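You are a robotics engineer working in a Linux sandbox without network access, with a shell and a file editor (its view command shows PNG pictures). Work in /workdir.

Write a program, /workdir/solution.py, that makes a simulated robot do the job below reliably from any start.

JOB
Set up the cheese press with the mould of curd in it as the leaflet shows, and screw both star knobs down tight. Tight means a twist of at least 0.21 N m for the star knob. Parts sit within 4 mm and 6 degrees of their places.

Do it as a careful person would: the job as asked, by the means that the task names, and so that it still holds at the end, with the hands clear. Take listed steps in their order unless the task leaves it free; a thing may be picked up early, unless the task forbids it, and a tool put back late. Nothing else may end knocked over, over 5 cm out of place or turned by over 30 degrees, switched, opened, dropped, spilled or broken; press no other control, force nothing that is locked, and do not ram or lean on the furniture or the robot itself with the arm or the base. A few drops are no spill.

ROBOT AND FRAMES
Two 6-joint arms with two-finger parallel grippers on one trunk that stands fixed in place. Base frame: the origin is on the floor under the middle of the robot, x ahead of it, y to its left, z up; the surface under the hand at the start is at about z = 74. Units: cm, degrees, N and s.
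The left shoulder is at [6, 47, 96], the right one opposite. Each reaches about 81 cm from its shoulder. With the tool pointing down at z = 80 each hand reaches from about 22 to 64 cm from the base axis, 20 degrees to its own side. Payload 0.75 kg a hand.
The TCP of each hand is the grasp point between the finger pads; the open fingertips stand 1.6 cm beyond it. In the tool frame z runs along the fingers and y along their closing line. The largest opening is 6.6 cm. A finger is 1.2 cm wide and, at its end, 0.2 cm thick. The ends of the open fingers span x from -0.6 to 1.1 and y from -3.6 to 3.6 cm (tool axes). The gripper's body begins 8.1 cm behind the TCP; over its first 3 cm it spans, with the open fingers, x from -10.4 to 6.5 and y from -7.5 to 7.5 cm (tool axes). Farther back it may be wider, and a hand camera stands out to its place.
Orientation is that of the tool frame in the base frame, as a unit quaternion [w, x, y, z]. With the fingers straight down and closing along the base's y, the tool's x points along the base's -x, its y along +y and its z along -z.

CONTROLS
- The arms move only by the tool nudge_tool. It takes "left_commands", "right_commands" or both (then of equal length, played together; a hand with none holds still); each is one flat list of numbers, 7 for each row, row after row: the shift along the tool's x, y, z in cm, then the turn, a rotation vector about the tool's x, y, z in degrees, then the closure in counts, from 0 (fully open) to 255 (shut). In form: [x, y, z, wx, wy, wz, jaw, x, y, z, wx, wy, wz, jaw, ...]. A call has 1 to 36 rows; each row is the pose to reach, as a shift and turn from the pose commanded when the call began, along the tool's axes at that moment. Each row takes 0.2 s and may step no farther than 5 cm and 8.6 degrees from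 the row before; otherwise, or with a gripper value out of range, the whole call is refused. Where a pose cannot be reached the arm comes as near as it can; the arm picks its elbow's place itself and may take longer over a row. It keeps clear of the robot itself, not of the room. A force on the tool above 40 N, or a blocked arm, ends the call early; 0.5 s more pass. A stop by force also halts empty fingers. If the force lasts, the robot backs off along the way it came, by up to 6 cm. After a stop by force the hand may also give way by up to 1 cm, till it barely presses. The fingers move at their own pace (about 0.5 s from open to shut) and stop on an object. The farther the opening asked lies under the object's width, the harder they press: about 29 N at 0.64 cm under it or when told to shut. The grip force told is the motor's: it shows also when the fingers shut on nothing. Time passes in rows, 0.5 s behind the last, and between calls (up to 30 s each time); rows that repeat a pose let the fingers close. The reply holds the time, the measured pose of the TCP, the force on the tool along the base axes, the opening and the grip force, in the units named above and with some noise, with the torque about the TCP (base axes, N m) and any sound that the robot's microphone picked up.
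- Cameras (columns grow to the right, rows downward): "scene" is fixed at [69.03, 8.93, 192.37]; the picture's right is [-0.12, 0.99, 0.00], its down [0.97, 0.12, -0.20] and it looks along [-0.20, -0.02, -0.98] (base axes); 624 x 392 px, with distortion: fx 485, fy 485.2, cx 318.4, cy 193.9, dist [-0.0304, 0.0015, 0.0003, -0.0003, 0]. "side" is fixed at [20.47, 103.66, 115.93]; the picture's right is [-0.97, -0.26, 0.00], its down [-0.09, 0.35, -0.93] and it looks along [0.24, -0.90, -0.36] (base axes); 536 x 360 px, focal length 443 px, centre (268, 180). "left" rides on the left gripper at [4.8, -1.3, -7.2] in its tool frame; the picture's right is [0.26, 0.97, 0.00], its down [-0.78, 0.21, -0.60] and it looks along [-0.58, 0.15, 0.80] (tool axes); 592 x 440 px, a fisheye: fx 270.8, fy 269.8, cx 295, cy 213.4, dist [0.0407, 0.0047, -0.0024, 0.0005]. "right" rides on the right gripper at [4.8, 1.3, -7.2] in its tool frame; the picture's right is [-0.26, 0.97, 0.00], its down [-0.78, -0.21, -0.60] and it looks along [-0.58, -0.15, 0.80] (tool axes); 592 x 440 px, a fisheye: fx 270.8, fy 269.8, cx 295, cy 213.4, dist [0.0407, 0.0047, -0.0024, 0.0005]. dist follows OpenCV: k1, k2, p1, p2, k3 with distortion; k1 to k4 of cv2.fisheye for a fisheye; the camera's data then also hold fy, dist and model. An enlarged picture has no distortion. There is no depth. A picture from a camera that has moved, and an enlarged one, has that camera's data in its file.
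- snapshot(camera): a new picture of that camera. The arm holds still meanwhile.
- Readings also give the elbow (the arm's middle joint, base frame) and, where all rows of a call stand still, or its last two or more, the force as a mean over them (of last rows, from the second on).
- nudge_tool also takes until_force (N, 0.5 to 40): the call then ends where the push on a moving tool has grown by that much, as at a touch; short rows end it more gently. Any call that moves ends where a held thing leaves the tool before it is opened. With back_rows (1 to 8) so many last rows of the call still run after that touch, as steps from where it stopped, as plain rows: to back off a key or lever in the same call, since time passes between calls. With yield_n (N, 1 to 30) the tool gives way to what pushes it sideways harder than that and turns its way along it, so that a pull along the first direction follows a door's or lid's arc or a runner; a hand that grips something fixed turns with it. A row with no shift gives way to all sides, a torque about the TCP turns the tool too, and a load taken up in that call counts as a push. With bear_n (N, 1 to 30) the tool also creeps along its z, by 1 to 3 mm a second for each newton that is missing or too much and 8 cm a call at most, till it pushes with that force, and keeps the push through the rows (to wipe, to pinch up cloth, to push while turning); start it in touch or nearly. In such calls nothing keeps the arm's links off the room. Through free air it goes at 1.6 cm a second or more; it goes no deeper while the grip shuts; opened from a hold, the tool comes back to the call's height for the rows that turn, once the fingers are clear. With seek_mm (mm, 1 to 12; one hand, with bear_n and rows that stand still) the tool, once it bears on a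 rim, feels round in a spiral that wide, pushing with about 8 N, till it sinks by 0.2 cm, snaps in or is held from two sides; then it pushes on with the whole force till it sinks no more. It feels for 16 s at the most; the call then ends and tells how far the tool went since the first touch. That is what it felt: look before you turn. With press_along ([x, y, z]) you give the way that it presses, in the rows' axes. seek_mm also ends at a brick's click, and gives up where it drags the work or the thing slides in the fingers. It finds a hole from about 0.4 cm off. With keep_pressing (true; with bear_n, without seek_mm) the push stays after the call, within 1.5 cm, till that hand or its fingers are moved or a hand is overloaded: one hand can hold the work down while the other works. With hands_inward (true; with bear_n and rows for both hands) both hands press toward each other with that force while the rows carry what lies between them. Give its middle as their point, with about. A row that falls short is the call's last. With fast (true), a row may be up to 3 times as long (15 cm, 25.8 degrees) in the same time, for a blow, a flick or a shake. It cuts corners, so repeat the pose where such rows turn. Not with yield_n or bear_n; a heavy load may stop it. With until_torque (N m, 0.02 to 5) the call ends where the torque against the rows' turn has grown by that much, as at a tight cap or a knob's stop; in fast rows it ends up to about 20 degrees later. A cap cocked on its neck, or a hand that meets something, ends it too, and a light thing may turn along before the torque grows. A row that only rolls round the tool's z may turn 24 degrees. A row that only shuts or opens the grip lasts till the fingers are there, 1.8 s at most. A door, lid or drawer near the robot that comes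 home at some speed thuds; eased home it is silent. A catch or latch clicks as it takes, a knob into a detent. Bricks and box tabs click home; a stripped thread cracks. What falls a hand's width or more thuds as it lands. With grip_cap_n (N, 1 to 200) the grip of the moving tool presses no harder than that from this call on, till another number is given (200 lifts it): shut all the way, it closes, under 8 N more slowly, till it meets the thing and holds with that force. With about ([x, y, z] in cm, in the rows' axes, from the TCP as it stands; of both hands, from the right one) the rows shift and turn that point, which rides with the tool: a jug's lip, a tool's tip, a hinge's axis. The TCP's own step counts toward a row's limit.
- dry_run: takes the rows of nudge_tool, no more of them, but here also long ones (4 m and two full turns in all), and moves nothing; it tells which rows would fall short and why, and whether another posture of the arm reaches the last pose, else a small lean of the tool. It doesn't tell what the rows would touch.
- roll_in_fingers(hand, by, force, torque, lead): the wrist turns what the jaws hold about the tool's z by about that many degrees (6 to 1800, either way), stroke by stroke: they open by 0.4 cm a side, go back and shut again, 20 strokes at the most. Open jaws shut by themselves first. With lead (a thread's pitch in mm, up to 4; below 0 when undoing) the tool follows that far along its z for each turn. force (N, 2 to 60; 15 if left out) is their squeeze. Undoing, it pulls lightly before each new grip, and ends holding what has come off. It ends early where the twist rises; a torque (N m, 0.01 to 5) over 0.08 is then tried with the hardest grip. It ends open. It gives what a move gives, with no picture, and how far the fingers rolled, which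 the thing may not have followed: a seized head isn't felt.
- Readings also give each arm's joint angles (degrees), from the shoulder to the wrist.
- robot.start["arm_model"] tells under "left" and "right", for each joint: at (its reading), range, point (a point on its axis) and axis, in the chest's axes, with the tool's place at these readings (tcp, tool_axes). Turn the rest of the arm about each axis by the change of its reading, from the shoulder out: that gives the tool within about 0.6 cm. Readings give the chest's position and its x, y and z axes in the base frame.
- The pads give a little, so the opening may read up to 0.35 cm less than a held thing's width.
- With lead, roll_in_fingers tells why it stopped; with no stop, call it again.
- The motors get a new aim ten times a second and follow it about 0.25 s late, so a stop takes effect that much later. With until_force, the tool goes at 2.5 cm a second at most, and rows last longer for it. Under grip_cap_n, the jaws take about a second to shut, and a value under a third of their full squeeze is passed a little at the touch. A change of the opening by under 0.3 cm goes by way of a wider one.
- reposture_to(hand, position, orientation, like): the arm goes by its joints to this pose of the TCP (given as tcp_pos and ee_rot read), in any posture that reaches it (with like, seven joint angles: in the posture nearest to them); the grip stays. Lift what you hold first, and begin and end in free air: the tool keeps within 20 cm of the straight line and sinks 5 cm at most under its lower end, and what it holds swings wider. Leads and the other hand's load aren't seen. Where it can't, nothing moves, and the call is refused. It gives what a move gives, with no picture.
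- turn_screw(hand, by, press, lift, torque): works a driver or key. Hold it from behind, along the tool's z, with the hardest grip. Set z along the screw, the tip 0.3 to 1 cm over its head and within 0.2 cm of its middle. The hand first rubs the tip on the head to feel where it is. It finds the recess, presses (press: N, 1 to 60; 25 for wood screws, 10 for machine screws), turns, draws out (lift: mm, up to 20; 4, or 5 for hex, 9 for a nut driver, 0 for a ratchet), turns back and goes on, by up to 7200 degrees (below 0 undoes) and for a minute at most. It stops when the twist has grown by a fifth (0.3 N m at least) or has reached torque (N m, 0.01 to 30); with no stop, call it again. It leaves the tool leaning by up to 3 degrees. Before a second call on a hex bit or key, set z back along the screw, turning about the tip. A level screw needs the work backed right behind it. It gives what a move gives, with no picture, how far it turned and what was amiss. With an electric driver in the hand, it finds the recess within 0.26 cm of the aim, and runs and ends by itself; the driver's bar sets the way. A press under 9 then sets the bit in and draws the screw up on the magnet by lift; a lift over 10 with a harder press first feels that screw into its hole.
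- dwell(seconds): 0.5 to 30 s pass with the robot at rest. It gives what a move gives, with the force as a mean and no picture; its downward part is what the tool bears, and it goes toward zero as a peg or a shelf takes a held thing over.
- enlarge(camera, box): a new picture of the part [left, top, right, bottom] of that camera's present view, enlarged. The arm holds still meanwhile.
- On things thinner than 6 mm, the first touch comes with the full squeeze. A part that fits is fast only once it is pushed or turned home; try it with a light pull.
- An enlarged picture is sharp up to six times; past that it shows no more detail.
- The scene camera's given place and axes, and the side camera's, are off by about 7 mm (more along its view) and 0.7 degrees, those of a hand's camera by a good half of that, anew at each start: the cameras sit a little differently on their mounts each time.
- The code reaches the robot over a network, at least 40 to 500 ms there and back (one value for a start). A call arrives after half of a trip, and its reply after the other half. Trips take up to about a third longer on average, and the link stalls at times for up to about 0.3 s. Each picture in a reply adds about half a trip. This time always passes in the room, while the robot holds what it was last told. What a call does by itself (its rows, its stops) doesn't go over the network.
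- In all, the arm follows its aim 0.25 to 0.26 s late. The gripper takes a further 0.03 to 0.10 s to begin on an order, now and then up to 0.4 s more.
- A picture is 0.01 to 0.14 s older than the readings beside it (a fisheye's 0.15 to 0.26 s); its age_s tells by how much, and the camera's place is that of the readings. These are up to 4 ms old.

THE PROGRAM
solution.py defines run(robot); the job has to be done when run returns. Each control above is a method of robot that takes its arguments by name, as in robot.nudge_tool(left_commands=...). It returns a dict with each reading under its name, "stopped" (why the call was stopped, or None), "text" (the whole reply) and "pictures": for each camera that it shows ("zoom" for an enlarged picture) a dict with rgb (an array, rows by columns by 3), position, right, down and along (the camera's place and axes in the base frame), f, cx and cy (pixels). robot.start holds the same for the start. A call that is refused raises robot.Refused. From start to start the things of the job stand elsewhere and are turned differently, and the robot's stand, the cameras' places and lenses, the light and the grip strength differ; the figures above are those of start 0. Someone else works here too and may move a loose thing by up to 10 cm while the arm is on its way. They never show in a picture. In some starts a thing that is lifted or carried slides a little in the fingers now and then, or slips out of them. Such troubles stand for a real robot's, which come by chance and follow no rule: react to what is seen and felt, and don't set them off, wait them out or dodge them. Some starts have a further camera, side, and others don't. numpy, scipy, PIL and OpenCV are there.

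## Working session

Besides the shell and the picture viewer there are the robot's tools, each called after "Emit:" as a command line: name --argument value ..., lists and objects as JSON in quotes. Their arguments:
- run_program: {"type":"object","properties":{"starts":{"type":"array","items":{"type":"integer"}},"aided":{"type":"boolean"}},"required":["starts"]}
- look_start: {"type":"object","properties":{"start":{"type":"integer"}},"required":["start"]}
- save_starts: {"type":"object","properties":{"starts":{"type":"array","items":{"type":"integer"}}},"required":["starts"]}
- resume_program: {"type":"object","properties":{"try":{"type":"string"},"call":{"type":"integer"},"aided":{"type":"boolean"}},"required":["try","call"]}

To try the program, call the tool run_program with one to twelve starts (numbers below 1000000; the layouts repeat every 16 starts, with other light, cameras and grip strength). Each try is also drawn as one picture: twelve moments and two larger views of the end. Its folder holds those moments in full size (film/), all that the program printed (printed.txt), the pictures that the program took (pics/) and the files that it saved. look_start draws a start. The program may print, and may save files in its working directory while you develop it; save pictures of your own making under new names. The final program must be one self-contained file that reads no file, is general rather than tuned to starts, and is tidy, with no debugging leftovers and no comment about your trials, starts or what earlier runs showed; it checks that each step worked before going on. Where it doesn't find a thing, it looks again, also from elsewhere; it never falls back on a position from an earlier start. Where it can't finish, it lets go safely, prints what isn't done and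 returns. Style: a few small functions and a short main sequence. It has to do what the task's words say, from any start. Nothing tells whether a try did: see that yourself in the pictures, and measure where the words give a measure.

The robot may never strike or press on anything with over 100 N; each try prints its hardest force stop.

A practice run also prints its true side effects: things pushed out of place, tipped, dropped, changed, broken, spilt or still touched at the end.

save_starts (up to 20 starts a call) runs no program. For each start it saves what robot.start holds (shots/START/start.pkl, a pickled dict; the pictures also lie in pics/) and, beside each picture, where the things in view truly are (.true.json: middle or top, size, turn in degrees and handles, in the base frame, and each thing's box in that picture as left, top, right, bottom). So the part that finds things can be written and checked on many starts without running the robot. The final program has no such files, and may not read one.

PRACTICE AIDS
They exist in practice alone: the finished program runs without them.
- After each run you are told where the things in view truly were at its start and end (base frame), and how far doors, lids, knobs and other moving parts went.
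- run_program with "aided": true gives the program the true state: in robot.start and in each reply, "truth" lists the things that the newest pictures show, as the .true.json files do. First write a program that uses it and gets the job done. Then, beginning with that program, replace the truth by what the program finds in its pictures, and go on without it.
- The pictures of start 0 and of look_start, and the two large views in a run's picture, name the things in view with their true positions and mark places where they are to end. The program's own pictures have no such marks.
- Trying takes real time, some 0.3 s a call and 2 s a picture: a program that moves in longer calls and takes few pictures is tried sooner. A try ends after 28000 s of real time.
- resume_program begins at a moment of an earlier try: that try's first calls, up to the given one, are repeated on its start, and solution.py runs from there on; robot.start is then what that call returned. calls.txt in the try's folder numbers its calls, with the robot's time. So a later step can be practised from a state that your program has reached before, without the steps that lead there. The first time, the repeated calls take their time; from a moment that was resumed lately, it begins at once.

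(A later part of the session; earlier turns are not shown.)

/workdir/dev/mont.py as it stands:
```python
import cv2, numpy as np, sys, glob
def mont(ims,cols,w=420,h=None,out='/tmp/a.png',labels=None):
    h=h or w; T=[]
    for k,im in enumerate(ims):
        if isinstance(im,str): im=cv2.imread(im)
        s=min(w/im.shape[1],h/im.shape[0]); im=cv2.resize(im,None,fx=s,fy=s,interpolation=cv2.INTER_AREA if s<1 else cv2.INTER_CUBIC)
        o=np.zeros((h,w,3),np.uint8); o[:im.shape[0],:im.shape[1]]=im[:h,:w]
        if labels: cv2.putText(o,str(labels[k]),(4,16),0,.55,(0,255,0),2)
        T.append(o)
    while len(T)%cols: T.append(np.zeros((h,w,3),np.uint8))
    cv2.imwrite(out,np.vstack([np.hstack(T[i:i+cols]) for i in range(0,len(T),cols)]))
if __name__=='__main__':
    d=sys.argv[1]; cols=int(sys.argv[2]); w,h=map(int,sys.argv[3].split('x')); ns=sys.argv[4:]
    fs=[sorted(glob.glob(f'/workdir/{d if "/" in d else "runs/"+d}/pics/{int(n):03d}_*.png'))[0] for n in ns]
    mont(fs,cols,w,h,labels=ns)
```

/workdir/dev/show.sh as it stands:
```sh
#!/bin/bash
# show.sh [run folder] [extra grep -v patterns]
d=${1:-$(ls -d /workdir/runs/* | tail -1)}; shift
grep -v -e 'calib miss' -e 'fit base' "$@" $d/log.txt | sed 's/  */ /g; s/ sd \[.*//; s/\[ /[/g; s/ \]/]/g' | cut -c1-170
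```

```bash
cd /workdir && python3 dev/mont.py 022_start36 2 592x440 798 830 849 && cp /tmp/a.png /tmp/b.png && dev/show.sh runs/022_start37 -e settled -e jaw -e STROKE | awk '$1>=285 && $1<=800' | cut -c1-140 | grep -v -e 'fit spring' -e 'fit washer' | head -150
```

```text
285 fit cross bar match 0.84 n 140 moved [-0.22 0.04 0.06 -0.31 -0.34 -0.06]
285 fit cross bar match 0.85 n 140 moved [-0.28 0.04 0.07 -0.06 -0.42 -0.06]
288 LOWER False [-0.2 0.15 6.82] elbow 52.2 F 10.2
289 moved [-0.1 -0.2 0.06 0.05 0.1 0.06] F [-0.2, 1.3, -3.9]
291 fit cross bar match 0.85 n 140 moved [-0.21 0.04 0.06 -0.32 0.23 -0.15]
291 fit cross bar match 0.85 n 140 moved [-0.28 0.04 0.07 -0.04 0.17 -0.15]
300 LOWER False [-0.09 -0.03 6.88] elbow 51.8 F 3.6
301 moved [0.03 0.14 -0.04 -0.23 0.14 0.] F [-0.2, -0.6, -4.8]
303 fit cross bar match 0.84 n 140 moved [-0.22 0.04 0.06 -0.28 0.27 -0.16]
303 fit cross bar match 0.85 n 140 moved [-0.29 0.04 0.07 0. 0.19 -0.15]
310 LOWER False [-0.19 0.12 6.82] elbow 50.7 F 12.3
311 moved [-0.22 -0.15 0.01 -0.11 0.28 0.21] F [1.4, 1.7, -1.7]
313 fit cross bar match 0.83 n 140 moved [-0.21 0.04 0.06 -0.25 1.08 -0.22]
313 fit cross bar match 0.84 n 140 moved [-0.28 0.04 0.08 0.04 1.02 -0.21]
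316 LOWER False [0.15 -0.23 6.95] elbow 51.7 F 11.2
317 moved [0.1 0.12 0.25 0.45 -0.45 -0.19] F [-6.6, -5.9, -5.1]
319 fit cross bar match 0.84 n 140 moved [-0.22 0.04 0.06 -0.35 0.65 -0.24]
319 fit cross bar match 0.85 n 140 moved [-0.28 0.04 0.07 -0.08 0.59 -0.23]
329 moved [-0.13 0.09 -0.39 -0.07 0.09 0.22] F [8.1, 6.2, -0.3]
330 moved [-0.12 -0.01 -0.13 0. 0.02 0.25] F [-0.2, -1.4, 0.8]
331 moved [-0.12 0.1 0.05 0.21 0.08 -0.05] F [3.2, 1.3, 2.0]
332 moved [-0.14 -0.03 -0.57 0.15 0.15 -0.14] F [0.2, -1.6, 12.9]
332 LOWER True [0.14 0.03 0.07] elbow 63.1 F 12.9
334 moved [0.05 0.03 0.16 0.22 -0.09 0.37] F [-6.8, -6.6, -2.9]
336 fit cross bar match 0.86 n 139 moved [-0.02 0.07 0.34 -0.28 -0.11 -0.25]
336 fit cross bar match 0.85 n 164 moved [0.06 -0.01 0.43 -2.75 -0.15 -0.28]
336 PUT 7
336 CHECKPOINT 336 cross bar
336 PLAN spring [69.17 -45.26 74.] right lean 25.0 cost 14.36 grip [-0.02 0. 3.07] to [33.79 -15.33 91.75]
342 moved [0.01 0.03 -0.02 0.01 -0.3 0.15] F [0.8, 0.8, 1.5]
343 moved [-0.07 0.05 0.02 -0. -0.12 -0.35] F [1.2, 0.1, 1.4]
345 moved [-0.17 0.06 -0.7 -0.13 0.49 0.07] F [-0.6, -0.2, -2.9]
350 PRESS 0.71 418 True [-0.02 0. 0. 0. 0. 0.05]
354 moved [0.11 -0.01 0. -0.12 -0.08 -0.02] F [-0.1, 0.2, 2.3]
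359 moved [-0.07 -0.01 -0.23 -0.12 0.1 0.22] F [5.2, 4.9, 0.4]
360 moved [-0.13 -0.04 -0.16 -0.09 0.19 0.12] F [0.3, 0.7, 2.0]
361 moved [-0.17 -0.1 -0.41 -0.34 0.39 0.09] F [-0.4, 0.1, 8.3]
361 LOWER True [0.17 0.1 -0.09] elbow 110.7 F 8.3
363 moved [0.16 0.16 -0.05 0.02 0.14 -0.05] F [0.4, 0.0, -4.0]
366 PUT 8
366 CHECKPOINT 366 spring
366 PLAN spring [66.6 -26.47 74.] right lean 30.0 cost 15.72 grip [-0.08 -0.05 3.07] to [53.48 -11.85 91.75]
372 moved [0.17 -0.19 0.02 0.05 -0.36 -0.33] F [-2.7, -0.1, 2.1]
375 moved [0.08 -0.01 -0.11 0.17 -0.11 -0.08] F [1.0, 0.3, 1.7]
377 moved [-0.21 0.06 -0.35 0.07 0.36 -0.15] F [0.3, 0.1, -4.5]
382 PRESS 0.75 422 True [-0.02 0. 0. 0. 0. 0.02]
386 moved [-0.08 -0.01 0.03 -0.16 -0.12 0.34] F [-8.2, -5.6, -3.1]
397 moved [-0.01 -0.09 -0.58 -0.26 0.37 -0.18] F [7.6, 5.3, 1.8]
397 LOWER False [0.01 0.09 2.63] elbow 59.2 F 1.8
398 moved [0.01 0.14 0.57 0.35 -0.27 0.11] F [-6.7, -4.6, -4.1]
402 moved [0.02 -0.02 -0.22 0.1 0.11 0.2] F [8.0, 5.1, 1.7]
404 moved [-0.09 -0.1 -0.51 -0.37 0.47 -0.07] F [9.5, 5.8, 1.9]
405 moved [-0.11 -0.17 -0.58 -0.75 0.73 0.03] F [2.8, 3.5, 3.0]
405 LOWER False [0.11 0.17 1.13] elbow 70.4 F 3.0
406 moved [-0.02 -0.11 -0.01 -0.15 0.16 -0.3] F [0.0, 0.5, -3.3]
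410 moved [0. 0.12 0.03 0.08 -0.03 0.3] F [-7.2, -5.2, -2.2]
413 moved [-0.11 -0.01 -0.34 -0.42 0.36 0.07] F [4.9, 3.3, -0.5]
414 moved [0.03 0.03 -0.38 -0.3 0.19 0.33] F [1.2, 0.3, 2.1]
415 moved [-0.11 -0.07 -0.56 -0.34 0.39 0.12] F [-0.5, -2.2, 7.9]
415 LOWER True [0.11 0.07 0.06] elbow 63.8 F 7.9
417 moved [0.07 0.02 -0.12 0.25 0. -0.31] F [-4.9, -3.8, -1.4]
420 PUT 9
420 CHECKPOINT 420 spring
420 PLAN washer [51.67 -44.62 75.8] right lean 0.0 cost 1.1 grip [0.34 -0.09 1.3] to [33.79 -15.33 94.95]
426 moved [-0.04 0.17 -0.2 -0.09 0.43 0.55] F [0.6, -0.5, 1.4]
428 moved [0.04 -0.07 0.05 -0.05 -0.17 -0.25] F [-0.5, -0.8, 1.9]
430 moved [0.18 -0.07 0.02 0.02 -0.3 -0.01] F [0.5, 0.5, -3.8]
435 PRESS 0.72 399 True [-0.02 0. 0. 0. 0. 0.04]
439 moved [-0.09 -0.14 -0.12 0.06 0.05 0.29] F [4.3, 5.7, 1.6]
445 moved [-0.07 0.02 -0.32 -0.51 0.36 0.45] F [4.9, 6.6, 1.9]
445 LOWER True [0.07 -0.02 -0.18] elbow 86.0 F 1.9
447 moved [-0.04 -0.08 -0.15 -0.07 0.36 -0.16] F [1.4, 0.1, -3.5]
450 PUT 10
450 CHECKPOINT 450 washer
450 PLAN washer [56.62 -43.83 75.8] right lean 25.0 cost 14.15 grip [-0.13 -0.07 1.34] to [53.48 -11.85 94.95]
456 moved [0.02 0.1 0.03 -0.1 -0.1 0.11] F [1.4, 0.0, 0.7]
457 moved [0.08 0.03 0.12 -0.11 -0.01 0.2] F [0.0, 0.2, 1.8]
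459 moved [-0.09 -0.13 -0.03 0.03 0.09 0.14] F [-0.2, 0.4, -4.0]
464 PRESS 0.75 391 True [-0.02 0.01 0. 0. 0. 0.03]
468 moved [0.12 0.18 -0.09 0.06 0.15 0.05] F [8.0, 6.9, 1.9]
479 moved [0.07 -0.07 -0.3 -0.32 0. 0.24] F [7.9, 5.6, 1.3]
479 LOWER True [-0.07 0.07 -0.2] elbow 59.4 F 1.3
481 moved [0. -0.02 -0.03 0.18 -0.23 0.04] F [0.5, 0.3, -2.3]
484 PUT 11
484 CHECKPOINT 484 washer
484 PLAN star knob [69.04 -51.17 74.] right lean 25.0 cost 14.43 grip [-0.05 0.09 2.65] to [33.79 -15.33 96.05]
489 fit star knob match 0.84 n 132 moved [0.08 -0.02 0. 0. 0. 0.79]
489 fit star knob match 0.85 n 132 moved [0.08 -0.02 0. 0. 0. 0.79]
489 fit star knob match 0.84 n 132 moved [0.08 -0.02 0. 0. 0. 20.78]
489 fit star knob match 0.85 n 132 moved [0.08 -0.02 0. 0. 0. -19.21]
490 moved [0.1 0.09 0.34 0.09 -0.14 -0.17] F [1.0, -0.8, 1.5]
491 moved [0.08 0.05 0.01 0.03 -0.15 -0.3] F [-9.4, 0.6, 2.4]
493 moved [-0.43 -0.22 -0.49 -0.03 0.49 -0.11] F [4.2, 0.0, -1.6]
496 fit star knob match 0.73 n 146 moved [-0.04 0.06 0.08 -0.19 -0.24 0.01]
496 fit star knob match 0.74 n 146 moved [-0.05 0.06 0.08 -0.19 -0.25 0.04]
496 fit star knob match 0.35 n 141 moved [0.04 0.1 0.11 -1.93 5.14 2.96]
496 fit star knob match 0.33 n 136 moved [-0.37 0.03 0.32 2.56 -4.81 1.57]
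498 PRESS 0.74 381 True [-0.01 0. 0. 0. 0. 0.06]
501 fit star knob match 0.71 n 146 moved [-0.06 0.05 0.06 -0.18 -0.31 -0.03]
501 fit star knob match 0.72 n 147 moved [-0.06 0.06 0.06 -0.19 -0.32 -0.07]
501 fit star knob match 0.33 n 141 moved [-0.04 0.01 0.15 2.72 4.94 1.84]
501 fit star knob match 0.34 n 143 moved [-0.04 0.06 0.15 0.99 5.13 -3.4]
502 moved [-0.01 -0.04 0.02 -0.02 0.06 0.09] F [-0.1, -0.8, 3.5]
505 fit star knob match 0.71 n 146 moved [-0.06 0.05 0.04 -0.16 -0.27 -0.01]
505 fit star knob match 0.71 n 147 moved [-0.06 0.05 0.04 -0.19 -0.29 -0.03]
505 fit star knob match 0.32 n 139 moved [0.02 -0. 0.07 2.41 5.16 1.53]
505 fit star knob match 0.35 n 141 moved [-0.04 0.02 0.05 1.94 1.9 -4.97]
509 LOWER True [-0.02 0.04 0.18] elbow 102.1 F 6.5
511 PULL 98.75 -0.02 [9.5, 8.8, -15.6]
514 moved [0.17 -0. 0.13 0.02 -0.23 -0.07] F [0.5, 0.7, -2.9]
514 PUT 12
514 CHECKPOINT 514 star knob
514 PLAN star knob [29.63 -46.88 74.] right lean 35.0 cost 20.97 grip [-0.14 -0.25 2.62] to [53.48 -11.85 96.05]
519 fit star knob match 0.83 n 140 moved [-0.01 0.03 0. 0. 0. 1.22]
519 fit star knob match 0.83 n 140 moved [-0.01 0.03 0. 0. 0. 1.21]
519 fit star knob match 0.83 n 140 moved [-0.01 0.03 0. 0. 0. 21.22]
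519 fit star knob match 0.83 n 140 moved [-0.01 0.03 0. 0. 0. -18.78]
520 moved [0.1 -0.16 -0.09 -0.19 -0.02 -0.17] F [-2.5, 0.4, 3.4]
522 moved [0.04 0.02 -0.06 -0.36 -0.11 0.03] F [-4.1, 0.3, 2.6]
524 moved [-0.09 0.36 0.19 0.59 0.51 -0.06] F [2.5, -1.2, -4.2]
527 fit star knob match 0.71 n 156 moved [-0.04 0.04 0.09 -0.01 -0.41 0.02]
527 fit star knob match 0.71 n 156 moved [-0.05 0.05 0.1 0.01 -0.53 0.05]
527 fit star knob match 0.37 n 146 moved [-0.11 0.06 0.18 -0.02 2.06 0.7]
527 fit star knob match 0.35 n 151 moved [-0.12 0.08 0.18 -0.53 1.48 -2.02]
529 PRESS 0.75 389 True [-0.02 0.01 0. 0. 0. 0.05]
532 fit star knob match 0.71 n 156 moved [-0.04 0.04 0.06 0.13 -0.17 0.08]
532 fit star knob match 0.74 n 156 moved [-0.04 0.04 0.06 0.13 -0.15 0.08]
532 fit star knob match 0.41 n 146 moved [-0.13 0.07 0.16 -0.64 1.51 0.1]
532 fit star knob match 0.4 n 147 moved [-0.2 -0. 0.16 2.8 -2.16 -4.76]
533 moved [-0.03 0.09 0.16 0.35 -0.17 -0.05] F [1.1, 0.5, 1.7]
536 fit star knob match 0.74 n 156 moved [-0.05 0.05 0.03 0.14 -0.16 0.03]
536 fit star knob match 0.76 n 155 moved [-0.05 0.05 0.03 0.15 -0.15 0.06]
536 fit star knob match 0.4 n 149 moved [-0.2 0.05 0.18 0.3 2.27 1.17]
536 fit star knob match 0.38 n 150 moved [-0.3 0.04 0.26 0.71 3.8 -1.06]
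542 LOWER True [0.01 -0.02 0.05] elbow 58.0 F 7.9
544 PULL 98.75 0.03 [8.3, 4.7, -12.7]
547 moved [0.13 -0.06 -0.58 -0.31 0.24 -0.05] F [-0.2, -0.2, -1.9]
547 PUT 13
547 CHECKPOINT 547 star knob
551 fit star knob match 0.83 n 151 moved [0.05 0.03 0.03 0. 0. 0.19]
551 fit star knob match 0.88 n 151 moved [0.05 0.03 0.04 0. 0. 0.24]
551 fit star knob match 0.84 n 149 moved [0.05 0.03 0.04 0. 0. 20.17]
551 fit star knob match 0.85 n 151 moved [0.05 0.03 0.04 0. 0. -19.77]
552 moved [-0.06 -0.01 0.24 -0.09 -0.12 -0.19] F [1.7, 1.8, 1.9]
553 moved [0.14 -0.06 0.07 -0.11 -0.15 -0.11] F [0.6, 0.6, 2.1]
670 moved [-0.02 0.04 -0.52 -0.34 0.42 0.36] F [0.2, -0.4, -3.2]
675 fit star knob match 0.85 n 130 moved [0.1 0.01 0.1 0. 0. 0.37]
675 fit star knob match 0.96 n 130 moved [0.09 0.02 0.13 0. 0. 0.34]
675 fit star knob match 0.88 n 130 moved [0.1 0.02 0.13 0. 0. 20.3]
675 fit star knob match 0.33 n 133 moved [0.06 -0.02 0.1 0. 0. -15.63]
```

View /tmp/b.png

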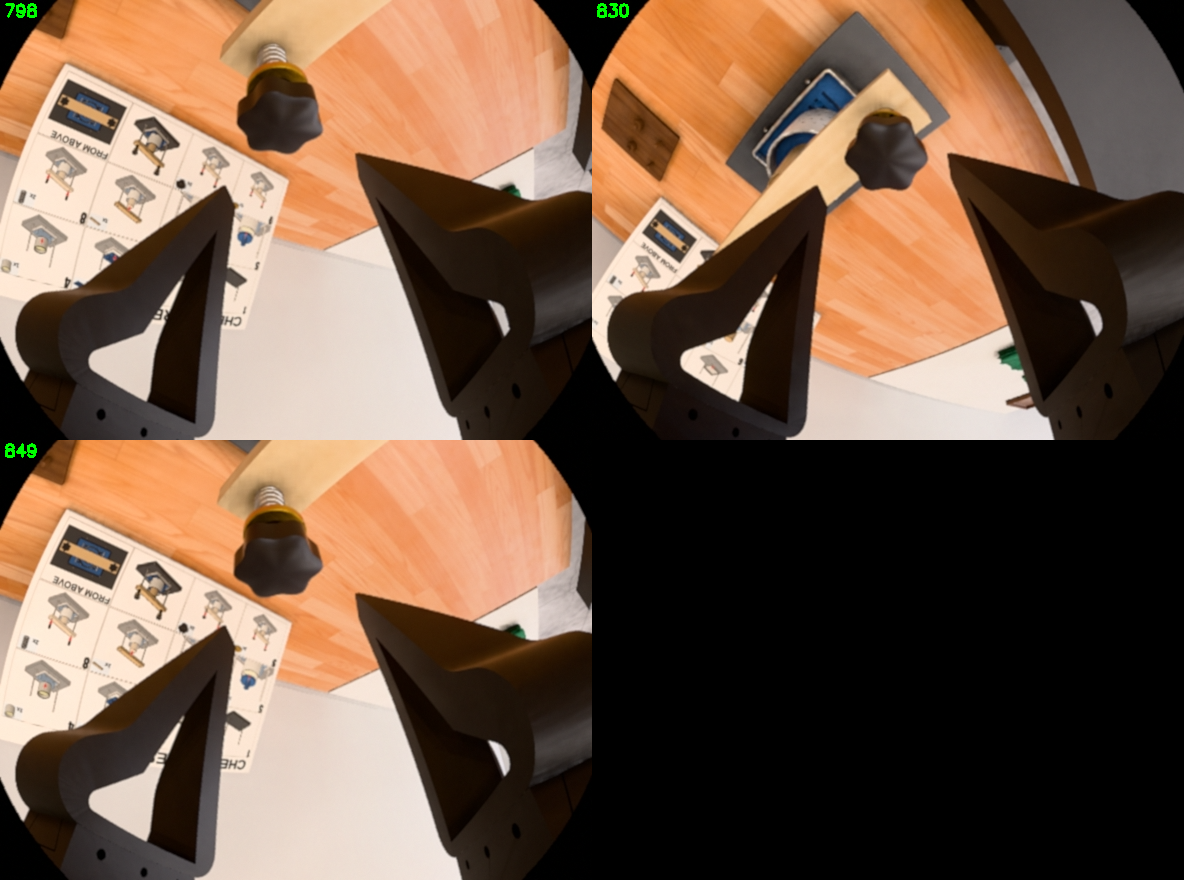

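```bash
cd /workdir && dev/show.sh runs/022_start37 -e jaw | awk '$1>=548' | cut -c1-150 | grep -v -e settled | head -170
```

```text
551 fit star knob match 0.83 n 151 moved [0.05 0.03 0.03 0. 0. 0.19]
551 fit star knob match 0.88 n 151 moved [0.05 0.03 0.04 0. 0. 0.24]
551 fit star knob match 0.84 n 149 moved [0.05 0.03 0.04 0. 0. 20.17]
551 fit star knob match 0.85 n 151 moved [0.05 0.03 0.04 0. 0. -19.77]
552 moved [-0.06 -0.01 0.24 -0.09 -0.12 -0.19] F [1.7, 1.8, 1.9]
553 moved [0.14 -0.06 0.07 -0.11 -0.15 -0.11] F [0.6, 0.6, 2.1]
559 STROKE right 35.0 32 9.95 22.08 3.19 0.07 57.4 [-0.05 -0. -0.08]
563 STROKE right 35.0 32 59.76 22.08 3.14 0.14 58.0 [-0.04 -0.04 -0.13]
567 STROKE right 35.0 32 60.05 22.06 3.17 0.1 57.5 [0.02 -0.04 -0.05]
571 STROKE right 35.0 32 59.69 22.04 3.16 0.05 57.7 [-0.01 -0.05 -0.09]
575 STROKE right 35.0 32 59.98 22.02 3.2 0.11 58.4 [-0.04 -0.03 0.01]
579 STROKE right 35.0 32 60.47 22.0 3.17 0.12 57.8 [0.14 -0.03 0.08]
583 STROKE right 35.0 32 60.05 21.98 3.17 0.12 57.5 [0.11 -0.03 0.03]
587 STROKE right 35.0 32 60.04 21.96 3.15 0.11 57.8 [0.14 -0.04 0.03]
591 STROKE right 35.0 32 59.96 21.93 3.17 0.1 57.8 [0.01 -0.04 0.08]
595 STROKE right 35.0 32 60.29 21.91 3.18 0.12 57.2 [0.02 -0.05 -0.02]
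599 STROKE right 35.0 32 59.31 21.89 3.18 0.1 57.9 [0.08 -0.05 -0.08]
603 STROKE right 35.0 32 59.74 21.87 3.15 0.1 58.1 [0.07 -0.03 -0.11]
607 STROKE right 35.0 32 60.55 21.85 3.16 0.1 57.7 [0.05 -0.08 -0.03]
611 STROKE right 35.0 32 60.05 21.83 3.13 0.12 58.0 [-0.11 -0.03 -0.21]
615 STROKE right 35.0 32 59.74 21.81 3.14 0.09 58.4 [0.08 -0.03 -0.05]
620 STROKE right 35.0 32 59.94 21.79 3.15 0.12 58.0 [-0.06 0.01 -0.07]
624 STROKE right 35.0 32 60.34 21.77 3.15 0.08 58.0 [0.08 -0.03 0.12]
628 STROKE right 35.0 32 60.09 21.75 3.14 0.13 57.9 [-0.02 0.02 0.07]
632 STROKE right 35.0 32 60.26 21.73 3.12 0.09 57.4 [0.18 -0.08 -0.05]
636 STROKE right 35.0 32 59.38 21.71 3.1 0.1 58.4 [0.12 -0.07 -0.13]
640 STROKE right 35.0 32 60.25 21.68 3.1 0.07 58.1 [-0.06 -0.02 0.04]
644 STROKE right 35.0 32 60.06 21.66 3.1 0.1 58.0 [-0.02 -0.06 -0.]
648 STROKE right 35.0 32 59.56 21.64 3.1 0.11 58.5 [0. -0.03 0.04]
652 STROKE right 35.0 32 60.36 21.62 3.09 0.09 57.9 [-0.05 -0.09 -0.22]
656 STROKE right 35.0 32 60.28 21.6 3.11 0.13 57.6 [0.13 -0.06 0.04]
660 STROKE right 35.0 32 59.83 21.58 3.1 0.11 57.9 [0.04 -0.07 0.01]
664 STROKE right 35.0 32 59.75 21.56 3.1 0.09 58.6 [0.05 -0.05 -0.01]
668 STROKE right 35.0 32 60.23 21.54 3.11 0.06 58.4 [0.08 -0.04 -0.01]
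670 moved [-0.02 0.04 -0.52 -0.34 0.42 0.36] F [0.2, -0.4, -3.2]
675 fit star knob match 0.85 n 130 moved [0.1 0.01 0.1 0. 0. 0.37]
675 fit star knob match 0.96 n 130 moved [0.09 0.02 0.13 0. 0. 0.34]
675 fit star knob match 0.88 n 130 moved [0.1 0.02 0.13 0. 0. 20.3]
675 fit star knob match 0.33 n 133 moved [0.06 -0.02 0.1 0. 0. -15.63]
676 moved [-0.06 0. 0.14 0.36 -0.09 0.16] F [0.2, -0.1, 2.1]
677 moved [0.03 0.01 0.08 0.2 0.04 -0.03] F [0.7, 0.4, 1.7]
679 STROKE right 0.0 92 160.84 22.18 3.16 0.05 82.3 [-0.03 0.11 0.28]
685 STROKE right 0.0 92 179.9 22.12 3.18 0.04 82.3 [0.03 0.17 0.38]
691 STROKE right 0.0 92 180.29 22.06 3.18 0.03 82.4 [0.02 0.34 0.37]
696 STROKE right 0.0 92 179.89 22.0 3.18 0.06 82.9 [0.13 0.84 0.4]
702 STROKE right 0.0 92 180.0 21.94 3.15 0.08 83.1 [0.22 0.83 0.29]
707 STROKE right 0.0 92 179.97 21.87 3.09 0.09 83.3 [0.25 0.87 0.26]
712 STROKE right 0.0 92 179.5 21.81 3.09 0.14 83.4 [0.4 0.8 0.17]
717 STROKE right 0.0 92 180.36 21.75 3.11 0.05 83.1 [0.45 0.3 0.34]
723 STROKE right 0.0 92 179.72 21.69 3.11 0.09 83.1 [0.49 0.16 0.43]
725 moved [-0.17 0.02 -0.07 -0.07 0.07 0.09] F [0.1, 0.7, -2.7]
730 fit star knob match 0.15 n 150 moved [0.03 0.03 -0.01 0. 0. 4.99]
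730 fit star knob match 0.22 n 127 moved [0.02 0.06 -0.34 0. 0. -11.47]
730 fit star knob match 0.21 n 126 moved [0.04 0.03 -0.19 0. 0. 9.62]
730 fit star knob match 0.24 n 135 moved [0.02 0.03 -0.11 0. 0. 5.89]
730 TROUBLE the star knob is not seen where it should be
732 PRESS 0.75 374 False [-0.4 0.04 0. 0. 0. -0.14]
738 survey base(43.2,-13.6,74.0,10) pan(43.2,-13.6,77.1,10) grid(43.2,-13.6,77.5,10) foll(43.2,-13.6,83.3,24) bar(43.2,-13.6,89.8,10) moul(43.2,-13.6,
743 fit star knob match 0.24 n 143 moved [-0.03 -0.06 0.01 0. 0. -3.76]
743 fit star knob match 0.83 n 145 moved [0.1 0.03 -0.04 0. 0. -15.67]
743 fit star knob match 0.83 n 145 moved [0.1 0.04 -0.04 0. 0. 4.31]
743 fit star knob match 0.3 n 133 moved [-0.04 -0.03 -0.08 0. 0. 16.03]
744 moved [0.04 0.03 -0.23 0.04 0.35 -0.17] F [8.6, 5.3, 0.3]
745 moved [0.14 -0.06 0.1 0.25 -0.09 -0.34] F [0.9, 0.0, 2.7]
751 STROKE right 30.0 32 43.85 21.48 3.17 0.04 53.8 [-0.02 0.11 0.1]
755 STROKE right 30.0 32 59.92 21.46 3.18 0.12 54.0 [-0.01 0.1 -0.13]
759 STROKE right 30.0 32 60.3 21.44 3.18 0.11 53.4 [0.04 0.04 -0.05]
763 STROKE right 30.0 32 60.16 21.42 3.18 0.1 53.3 [0.06 0.07 -0.11]
767 STROKE right 30.0 32 59.37 21.4 3.16 0.14 54.1 [-0.1 0.03 0.03]
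771 STROKE right 30.0 32 60.28 21.38 3.15 0.1 53.7 [-0.07 0.05 -0.08]
773 moved [0.12 -0. 0.32 0.11 -0.4 -0.11] F [-5.8, -6.9, -3.4]
778 fit star knob match 0.21 n 131 moved [0.02 -0.02 0.02 0. 0. -4.12]
778 fit star knob match 0.81 n 130 moved [0.04 -0.03 -0.03 0. 0. -18.52]
778 fit star knob match 0.93 n 129 moved [0.04 -0.03 -0.03 0. 0. 1.37]
778 fit star knob match 0.36 n 129 moved [0. 0. -0.05 0. 0. 18.85]
779 moved [0.01 0.04 -0.05 -0.14 0.17 0.25] F [5.5, 5.6, 1.7]
780 moved [0.04 0.1 -0.22 0.08 -0.03 -0.03] F [1.4, 0.6, 2.2]
784 STROKE right 0.0 92 161.72 21.6 3.2 0.06 84.3 [-0.04 -0.03 0.2]
789 STROKE right 0.0 92 179.8 21.54 3.14 0.03 84.3 [0.01 0.14 0.37]
793 STOPPED nudge_tool stopped in row 36 (right hand): the torque grew by the amount asked; the commanded pose is now the measured one
795 PROBE -69.87 -74.77 0.47 3.14 [2.3, 2.7, 3.8]
795 STROKE right 0.0 92 157.89 21.48 3.14 0.47 84.0 [0.05 -0. 0.15]
797 moved [-0.01 0.03 -0.08 -0.14 -0.01 0.09] F [-0.3, 0.8, -3.1]
802 fit star knob match 0.85 n 128 moved [-0.01 0.03 -0.05 0. 0. -2.4]
802 fit star knob match 0.92 n 127 moved [-0.01 0.03 -0.05 0. 0. -2.44]
802 fit star knob match 0.82 n 126 moved [-0.01 0.03 -0.05 0. 0. 17.45]
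802 fit star knob match 0.37 n 147 moved [0.02 -0.03 -0.11 0. 0. -22.12]
803 moved [-0.03 -0.02 0.02 0.25 0.14 -0.05] F [8.1, 5.8, 0.1]
804 moved [-0.01 0.02 0.09 0.29 0.02 0.07] F [1.9, 0.3, 2.3]
806 STROKE right 30.0 32 57.11 21.31 3.15 0.12 54.1 [0.02 0.02 0.12]
810 STROKE right 30.0 32 59.98 21.29 3.16 0.17 54.3 [-0.06 0.06 -0.12]
814 STROKE right 30.0 32 59.98 21.27 3.11 0.29 53.2 [-0.18 0.07 -0.11]
818 STOPPED nudge_tool stopped in row 4 (right hand): the torque grew by the amount asked; the commanded pose is now the measured one
820 PROBE 51.72 47.88 0.45 3.11 [1.7, 0.5, 6.3]
821 PROBE 49.88 45.4 0.44 3.12 [3.0, 0.6, 3.5]
822 PROBE 47.48 42.93 0.52 3.16 [7.6, 4.2, 5.2]
822 STROKE right 30.0 32 11.6 21.25 3.16 0.52 65.3 [-0.14 0.09 0.04]
824 moved [0.02 -0.05 -0.12 -0.1 0.17 -0.26] F [-0.1, 0.6, -2.5]
829 fit star knob match 0.15 n 130 moved [0.02 -0.01 -0. 0. 0. -1.35]
829 fit star knob match 0.39 n 134 moved [-0.02 -0.01 0.05 0. 0. 19.62]
829 fit star knob match 0.92 n 132 moved [-0.01 -0.04 0.06 0. 0. -17.82]
829 fit star knob match 0.95 n 132 moved [-0.01 -0.04 0.07 0. 0. 2.17]
830 moved [-0.04 0.02 0.03 0.08 0.27 -0.07] F [0.2, -0.4, 1.0]
831 moved [0.04 -0.06 0.16 -0.26 0.04 -0.2] F [0.3, 0.7, 1.6]
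833 STOPPED nudge_tool stopped in row 6 (right hand): the torque grew by the amount asked; the commanded pose is now the measured one
835 PROBE 54.9 51.23 0.14 3.11 [-1.0, -1.4, -3.8]
836 PROBE 54.3 48.73 0.6 3.11 [-0.7, -2.2, -3.6]
836 STROKE right 0.0 92 18.0 21.49 3.11 0.6 82.7 [-0.08 -0.1 0.12]
838 moved [-0.04 0.04 0.07 0.08 -0.07 0.09] F [0.0, 0.2, -2.7]
843 fit star knob match 0.16 n 129 moved [-0. 0. -0.01 0. 0. -2.66]
843 fit star knob match 0.92 n 134 moved [0.05 0.01 0.08 0. 0. 22.05]
843 fit star knob match 0.93 n 134 moved [0.05 0. 0.08 0. 0. -17.93]
843 fit star knob match 0.92 n 134 moved [0.05 0. 0.08 0. 0. 2.03]
844 moved [0.02 -0.17 -0.09 -0.18 -0.17 0.04] F [-6.6, -5.6, -2.4]
848 moved [-0. 0.03 -0.14 -0.1 -0.07 0.22] F [3.5, 3.5, 0.7]
850 STROKE right 30.0 32 10.32 21.33 3.13 0.33 54.0 [-0.13 -0.02 -0.21]
854 STOPPED nudge_tool stopped in row 3 (right hand): the torque grew by the amount asked; the commanded pose is now the measured one
856 PROBE 52.19 48.64 0.47 3.11 [4.5, 2.0, 3.5]
856 STROKE right 30.0 32 6.91 21.32 3.11 0.47 63.5 [-0.08 0.05 0.01]
858 moved [-0.03 0.11 -0.06 0.02 0.03 0.17] F [0.3, -0.4, -3.5]
863 fit star knob match 0.17 n 130 moved [-0.01 -0.01 0.01 0. 0. -6.66]
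863 fit star knob match 0.89 n 131 moved [0.02 0. 0.02 0. 0. 17.97]
863 fit star knob match 0.19 n 127 moved [-0.03 -0.03 0.03 0. 0. -1.36]
863 fit star knob match 0.92 n 131 moved [0.02 0. 0.03 0. 0. -2.]
864 moved [-0.01 -0.02 0.17 0.41 0. -0.17] F [3.6, 3.4, 1.2]
865 moved [0.02 0.11 0.13 0.13 -0.15 -0.21] F [1.0, 1.0, 2.1]
870 STOPPED nudge_tool stopped in row 6 (right hand): the torque grew by the amount asked; the commanded pose is now the measured one
872 PROBE 54.0 49.93 0.22 3.11 [-1.1, -0.5, 0.2]
873 PROBE 52.81 47.43 0.57 3.12 [0.6, -2.1, -1.2]
873 STROKE right 0.0 92 19.49 21.51 3.12 0.57 82.4 [-0.23 -0.17 -0.25]
875 moved [-0.2 -0.07 0.03 -0.13 -0.01 0.51] F [0.8, 1.0, -3.0]
876 cpu 89.11 sim 1438.6
```

```bash
cd /workdir && for s in 32 33 34 35 36 37 39 40 41 43 46 47; do echo -n "$s: "; grep STROKE runs/022_start$s/log.txt | sed 's/[][]/ /g' | awk '{m=sqrt($11^2+$12^2); k=$3" "$4" "$5; n[k]++; if(m>x[k])x[k]=m; s[k]+=m} END{for(k in n) printf "%s n=%d mean %.2f max %.2f | ",k,n[k],s[k]/n[k],x[k]; print ""}'; done; echo; dev/show.sh runs/022_start41 -e jaw -e 'fit star' | awk '$1>=440 && $1<=640' | cut -c1-130 | grep -v -e 'fit washer' | head -120
```

```text
32: left 20.0 62 n=21 mean 0.09 max 0.29 | right 45.0 32 n=38 mean 0.09 max 0.43 | 
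33: right 40.0 32 n=39 mean 0.14 max 0.26 | right 0.0 92 n=15 mean 0.14 max 0.26 | 
34: left 50.0 32 n=40 mean 0.11 max 0.20 | right 20.0 62 n=5 mean 0.16 max 0.34 | right 15.0 32 n=33 mean 0.09 max 0.19 | 
35: right 0.0 92 n=14 mean 0.12 max 0.17 | right 25.0 32 n=38 mean 0.10 max 0.18 | 
36: right 25.0 32 n=39 mean 0.10 max 0.36 | right 0.0 92 n=14 mean 0.29 max 0.66 | 
37: right 35.0 32 n=28 mean 0.08 max 0.20 | right 30.0 32 n=12 mean 0.10 max 0.19 | right 0.0 92 n=14 mean 0.42 max 0.91 | 
39: left 45.0 32 n=38 mean 0.09 max 0.29 | right 0.0 92 n=14 mean 0.17 max 0.31 | 
40: left 15.0 32 n=39 mean 0.09 max 0.21 | right 5.0 92 n=15 mean 0.11 max 0.18 | 
41: right 5.0 92 n=17 mean 0.10 max 0.22 | left 0.0 92 n=16 mean 0.16 max 0.27 | 
43: left 35.0 32 n=40 mean 0.11 max 0.28 | left 0.0 92 n=15 mean 0.14 max 0.33 | 
46: left 20.0 32 n=40 mean 0.05 max 0.33 | right 45.0 32 n=38 mean 0.19 max 0.33 | 
47: left 25.0 32 n=12 mean 0.15 max 0.25 | left 0.0 92 n=15 mean 0.17 max 0.40 | left 30.0 32 n=28 mean 0.08 max 0.16 | 

440 settled [-0.06 0.01 -0.26 -0.07 0.39 0.]
441 LOWER False [0.22 0.05 1.43] elbow 53.5 F 4.1
442 moved [-0.19 0.04 -0.09 0. 0.16 0.16] F [0.3, -0.8, -3.8]
450 settled [-0.06 0. -0.09 -0.81 1.08 0.03]
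451 LOWER False [0.1 0.1 1.68] elbow 51.0 F 5.0
452 moved [0.06 0.03 -0.03 -0.02 -0.03 -0.12] F [-1.6, -0.3, -3.7]
458 settled [0.01 -0.05 0.13 0.79 -0.94 -0.08]
459 LOWER False [-0.22 0.01 1.71] elbow 52.6 F 6.2
460 moved [-0.04 0.09 0.04 0.3 0.02 -0.18] F [4.9, 9.2, 0.4]
469 settled [0.01 0.02 -0.03 -0.06 0.26 -0.03]
470 LOWER False [0.07 -0.22 1.65] elbow 54.8 F 4.1
471 moved [-0.16 0.02 0.82 0.76 -0.07 0.06] F [-4.3, -9.2, -0.3]
478 settled [0.01 -0. -0.43 -0.99 0.81 -0.04]
479 LOWER False [-0.08 -0.28 1.62] elbow 55.0 F 6.6
480 moved [0.01 0.08 0.12 -0.05 -0.11 0.17] F [-3.6, -8.5, -2.1]
488 settled [-0.02 0.01 0.45 -1.01 1.09 -0.1]
489 LOWER False [0.02 0.14 1.6] elbow 49.7 F 7.9
490 moved [0.09 0.01 0.22 0.2 0.11 -0.11] F [-5.4, -10.4, -2.2]
496 settled [-0.01 -0.05 -0.02 0.19 -0.03 -0.12]
497 LOWER False [0.3 0.17 1.74] elbow 45.8 F 6.4
498 moved [-0.07 -0.02 -0.02 -0.24 0.08 0.15] F [5.4, 11.3, -0.2]
503 settled [0.06 0. 0.09 0.63 -0.82 0.07]
505 moved [-0.17 -0.17 -0.11 -0.18 0.53 -0.] F [8.4, 17.5, 0.0]
506 moved [-0.19 -0.15 -0.77 -0.98 0.42 0.21] F [9.7, 15.2, 0.8]
506 LOWER True [0.19 0.15 -0.33] elbow 55.1 F 0.8
508 moved [0.02 0.07 -0.27 -0.07 0.06 0.09] F [-0.2, -2.0, -3.3]
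511 PUT 11
511 CHECKPOINT 511 washer
511 PLAN star knob [66.9 -22.48 74.] right lean 20.0 cost 33.5 grip [-0.01 0. 2.66] to [39.19 -6.32 96.05]
517 moved [0.15 0.06 0.18 0.08 -0.3 0.01] F [-0.5, 0.2, 1.0]
519 moved [0. -0.1 0.02 -0.11 0.15 0.03] F [12.9, 5.2, -2.3]
519 settled [0. -0.1 0.02 -0.11 0.15 0.03]
520 moved [0.14 0.01 0.21 -0.07 -0.35 0.13] F [-7.7, -2.2, 3.6]
521 settled [-0.02 0.07 0.19 -0.14 -0.17 0.23]
523 moved [-0.08 -0.16 -0.12 -0.01 -0.02 -0.31] F [-0.9, -0.5, -2.4]
528 PRESS 0.73 273 True [0. 0.01 0. 0. 0. 0.03]
532 moved [-0.05 -0.1 0. 0.01 0.26 0.03] F [-1.2, -0.9, 1.7]
536 settled [-0. -0.04 0.31 0.28 0. 0.07]
537 LOWER True [-0.05 0. 0.04] elbow 68.1 F 7.7
539 PULL 98.56 -0.07 [10.5, 14.2, -8.0]
542 moved [0.07 -0.11 0.13 0.12 -0.17 -0.14] F [0.3, 0.3, -3.0]
542 PUT 12
542 CHECKPOINT 542 star knob
542 PLAN star knob [73.92 -23.2 74.] right lean 45.0 cost 53.61 grip [-0.46 0. 2.55] to [27. 20. 74.]
548 moved [-0.04 0.24 -0.03 -0.28 0.24 0.25] F [-8.5, -1.9, 2.2]
550 settled [-0.13 -0.01 -0.03 -0.25 0.29 0.13]
551 moved [-0.18 -0.07 -0.03 -0.05 0.26 0.2] F [-10.6, -2.2, 2.0]
553 moved [-0.13 0.12 -0.27 0.2 0.35 0.24] F [12.3, 2.9, -4.1]
554 moved [-0.06 0.04 -0.25 0.07 0.35 -0.07] F [-5.0, -0.6, 2.3]
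554 settled [-0.06 0.04 -0.25 0.07 0.35 -0.07]
556 moved [-0.01 0.15 -0.13 0.33 0.44 -0.05] F [11.2, 3.7, -3.9]
565 moved [-0.09 0. 0.06 0.13 0. -0.3] F [-3.1, -7.7, 2.1]
568 settled [-0.16 -0.08 0.02 -0.01 0.15 -0.24]
569 TEXT right hand out of reach, approached as far as the arm can: row 2 (row 2: the arm would meet the robot's body; short by 0.
569 moved [-0.02 -0.08 -0.92 0.06 0.14 -0.02] F [-3.3, -6.3, 2.5]
569 LOWER True [0.02 0.08 0.42] elbow 56.6 F 2.5
571 moved [0.02 0.04 -0.63 0.35 -0.03 -0.43] F [1.5, 4.2, -3.1]
571 PUT 12
571 PLAN star knob [27. 20. 74.] left lean 0.0 cost 1.7 grip [0.35 0. 2.6] to [42.53 13.4 96.05]
578 moved [0.04 0.01 0. 0.24 0.17 0.12] F [0.2, 0.0, 1.9]
578 settled [0.04 0.01 0. 0.24 0.17 0.12]
579 moved [0.09 -0.12 0.06 -0.4 -0.14 -0.03] F [-0.7, 2.9, 2.5]
581 settled [0.06 -0.08 0.18 -0.48 -0.2 -0.03]
583 moved [0.21 -0.13 0.1 -0.08 -0.4 0.05] F [-0.7, -0.1, -4.3]
588 PRESS 0.67 266 True [-0. 0.01 0. 0. 0. 0.02]
592 moved [-0.04 -0.04 -0.1 0.03 0.02 -0.1] F [7.0, -7.0, 1.5]
597 settled [0. -0.03 -0.12 0.16 -0.01 0.17]
598 LOWER True [-0.05 0. 0.03] elbow 57.2 F 8.9
600 PULL 98.5 -0.03 [10.4, -9.4, -7.3]
603 moved [-0.07 0.05 0.1 0.07 0.07 0.1] F [-7.1, 7.5, -3.0]
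603 PUT 13
603 CHECKPOINT 603 star knob
609 moved [0.1 0.05 -0.18 0.19 0.15 0.26] F [8.5, -7.3, 3.1]
609 settled [0.1 0.05 -0.18 0.19 0.15 0.26]
610 moved [-0.07 -0.09 -0.22 -0.02 0.07 -0.2] F [5.3, -6.2, 2.1]
614 settled [-0. -0.07 -0.14 -0.02 0.22 -0.1]
616 STROKE left 0.0 92 125.44 22.11 3.14 0.06 59.9 [0.06 -0.02 -0.09]
618 settled [-0.11 -0.03 0.06 -0.1 -0.15 0.19]
620 STROKE left 0.0 92 180.1 22.06 3.14 0.09 60.1 [0.21 -0.04 0.15]
622 settled [0.01 0.04 0.07 -0.17 -0.07 -0.01]
624 STROKE left 0.0 92 180.0 22.0 3.15 0.07 60.4 [0.18 -0.01 0.15]
626 settled [-0.02 0.01 0.14 -0.17 -0.22 0.09]
628 STROKE left 0.0 92 180.0 21.94 3.15 0.06 60.3 [0.24 -0.01 0.22]
630 settled [-0.11 -0.03 0.03 -0.1 -0.15 -0.11]
632 STROKE left 0.0 92 180.2 21.87 3.18 0.03 60.6 [0.27 -0.04 0.13]
634 settled [-0.08 0.01 0.07 -0.17 -0.08 -0.11]
636 STROKE left 0.0 92 179.9 21.81 3.13 0.05 60.5 [0.21 -0.04 0.2]
638 settled [-0.05 -0.02 0.12 -0.24 -0.15 -0.21]
640 STROKE left 0.0 92 179.8 21.75 3.15 0.07 60.8 [0.16 -0.04 0.2]
```

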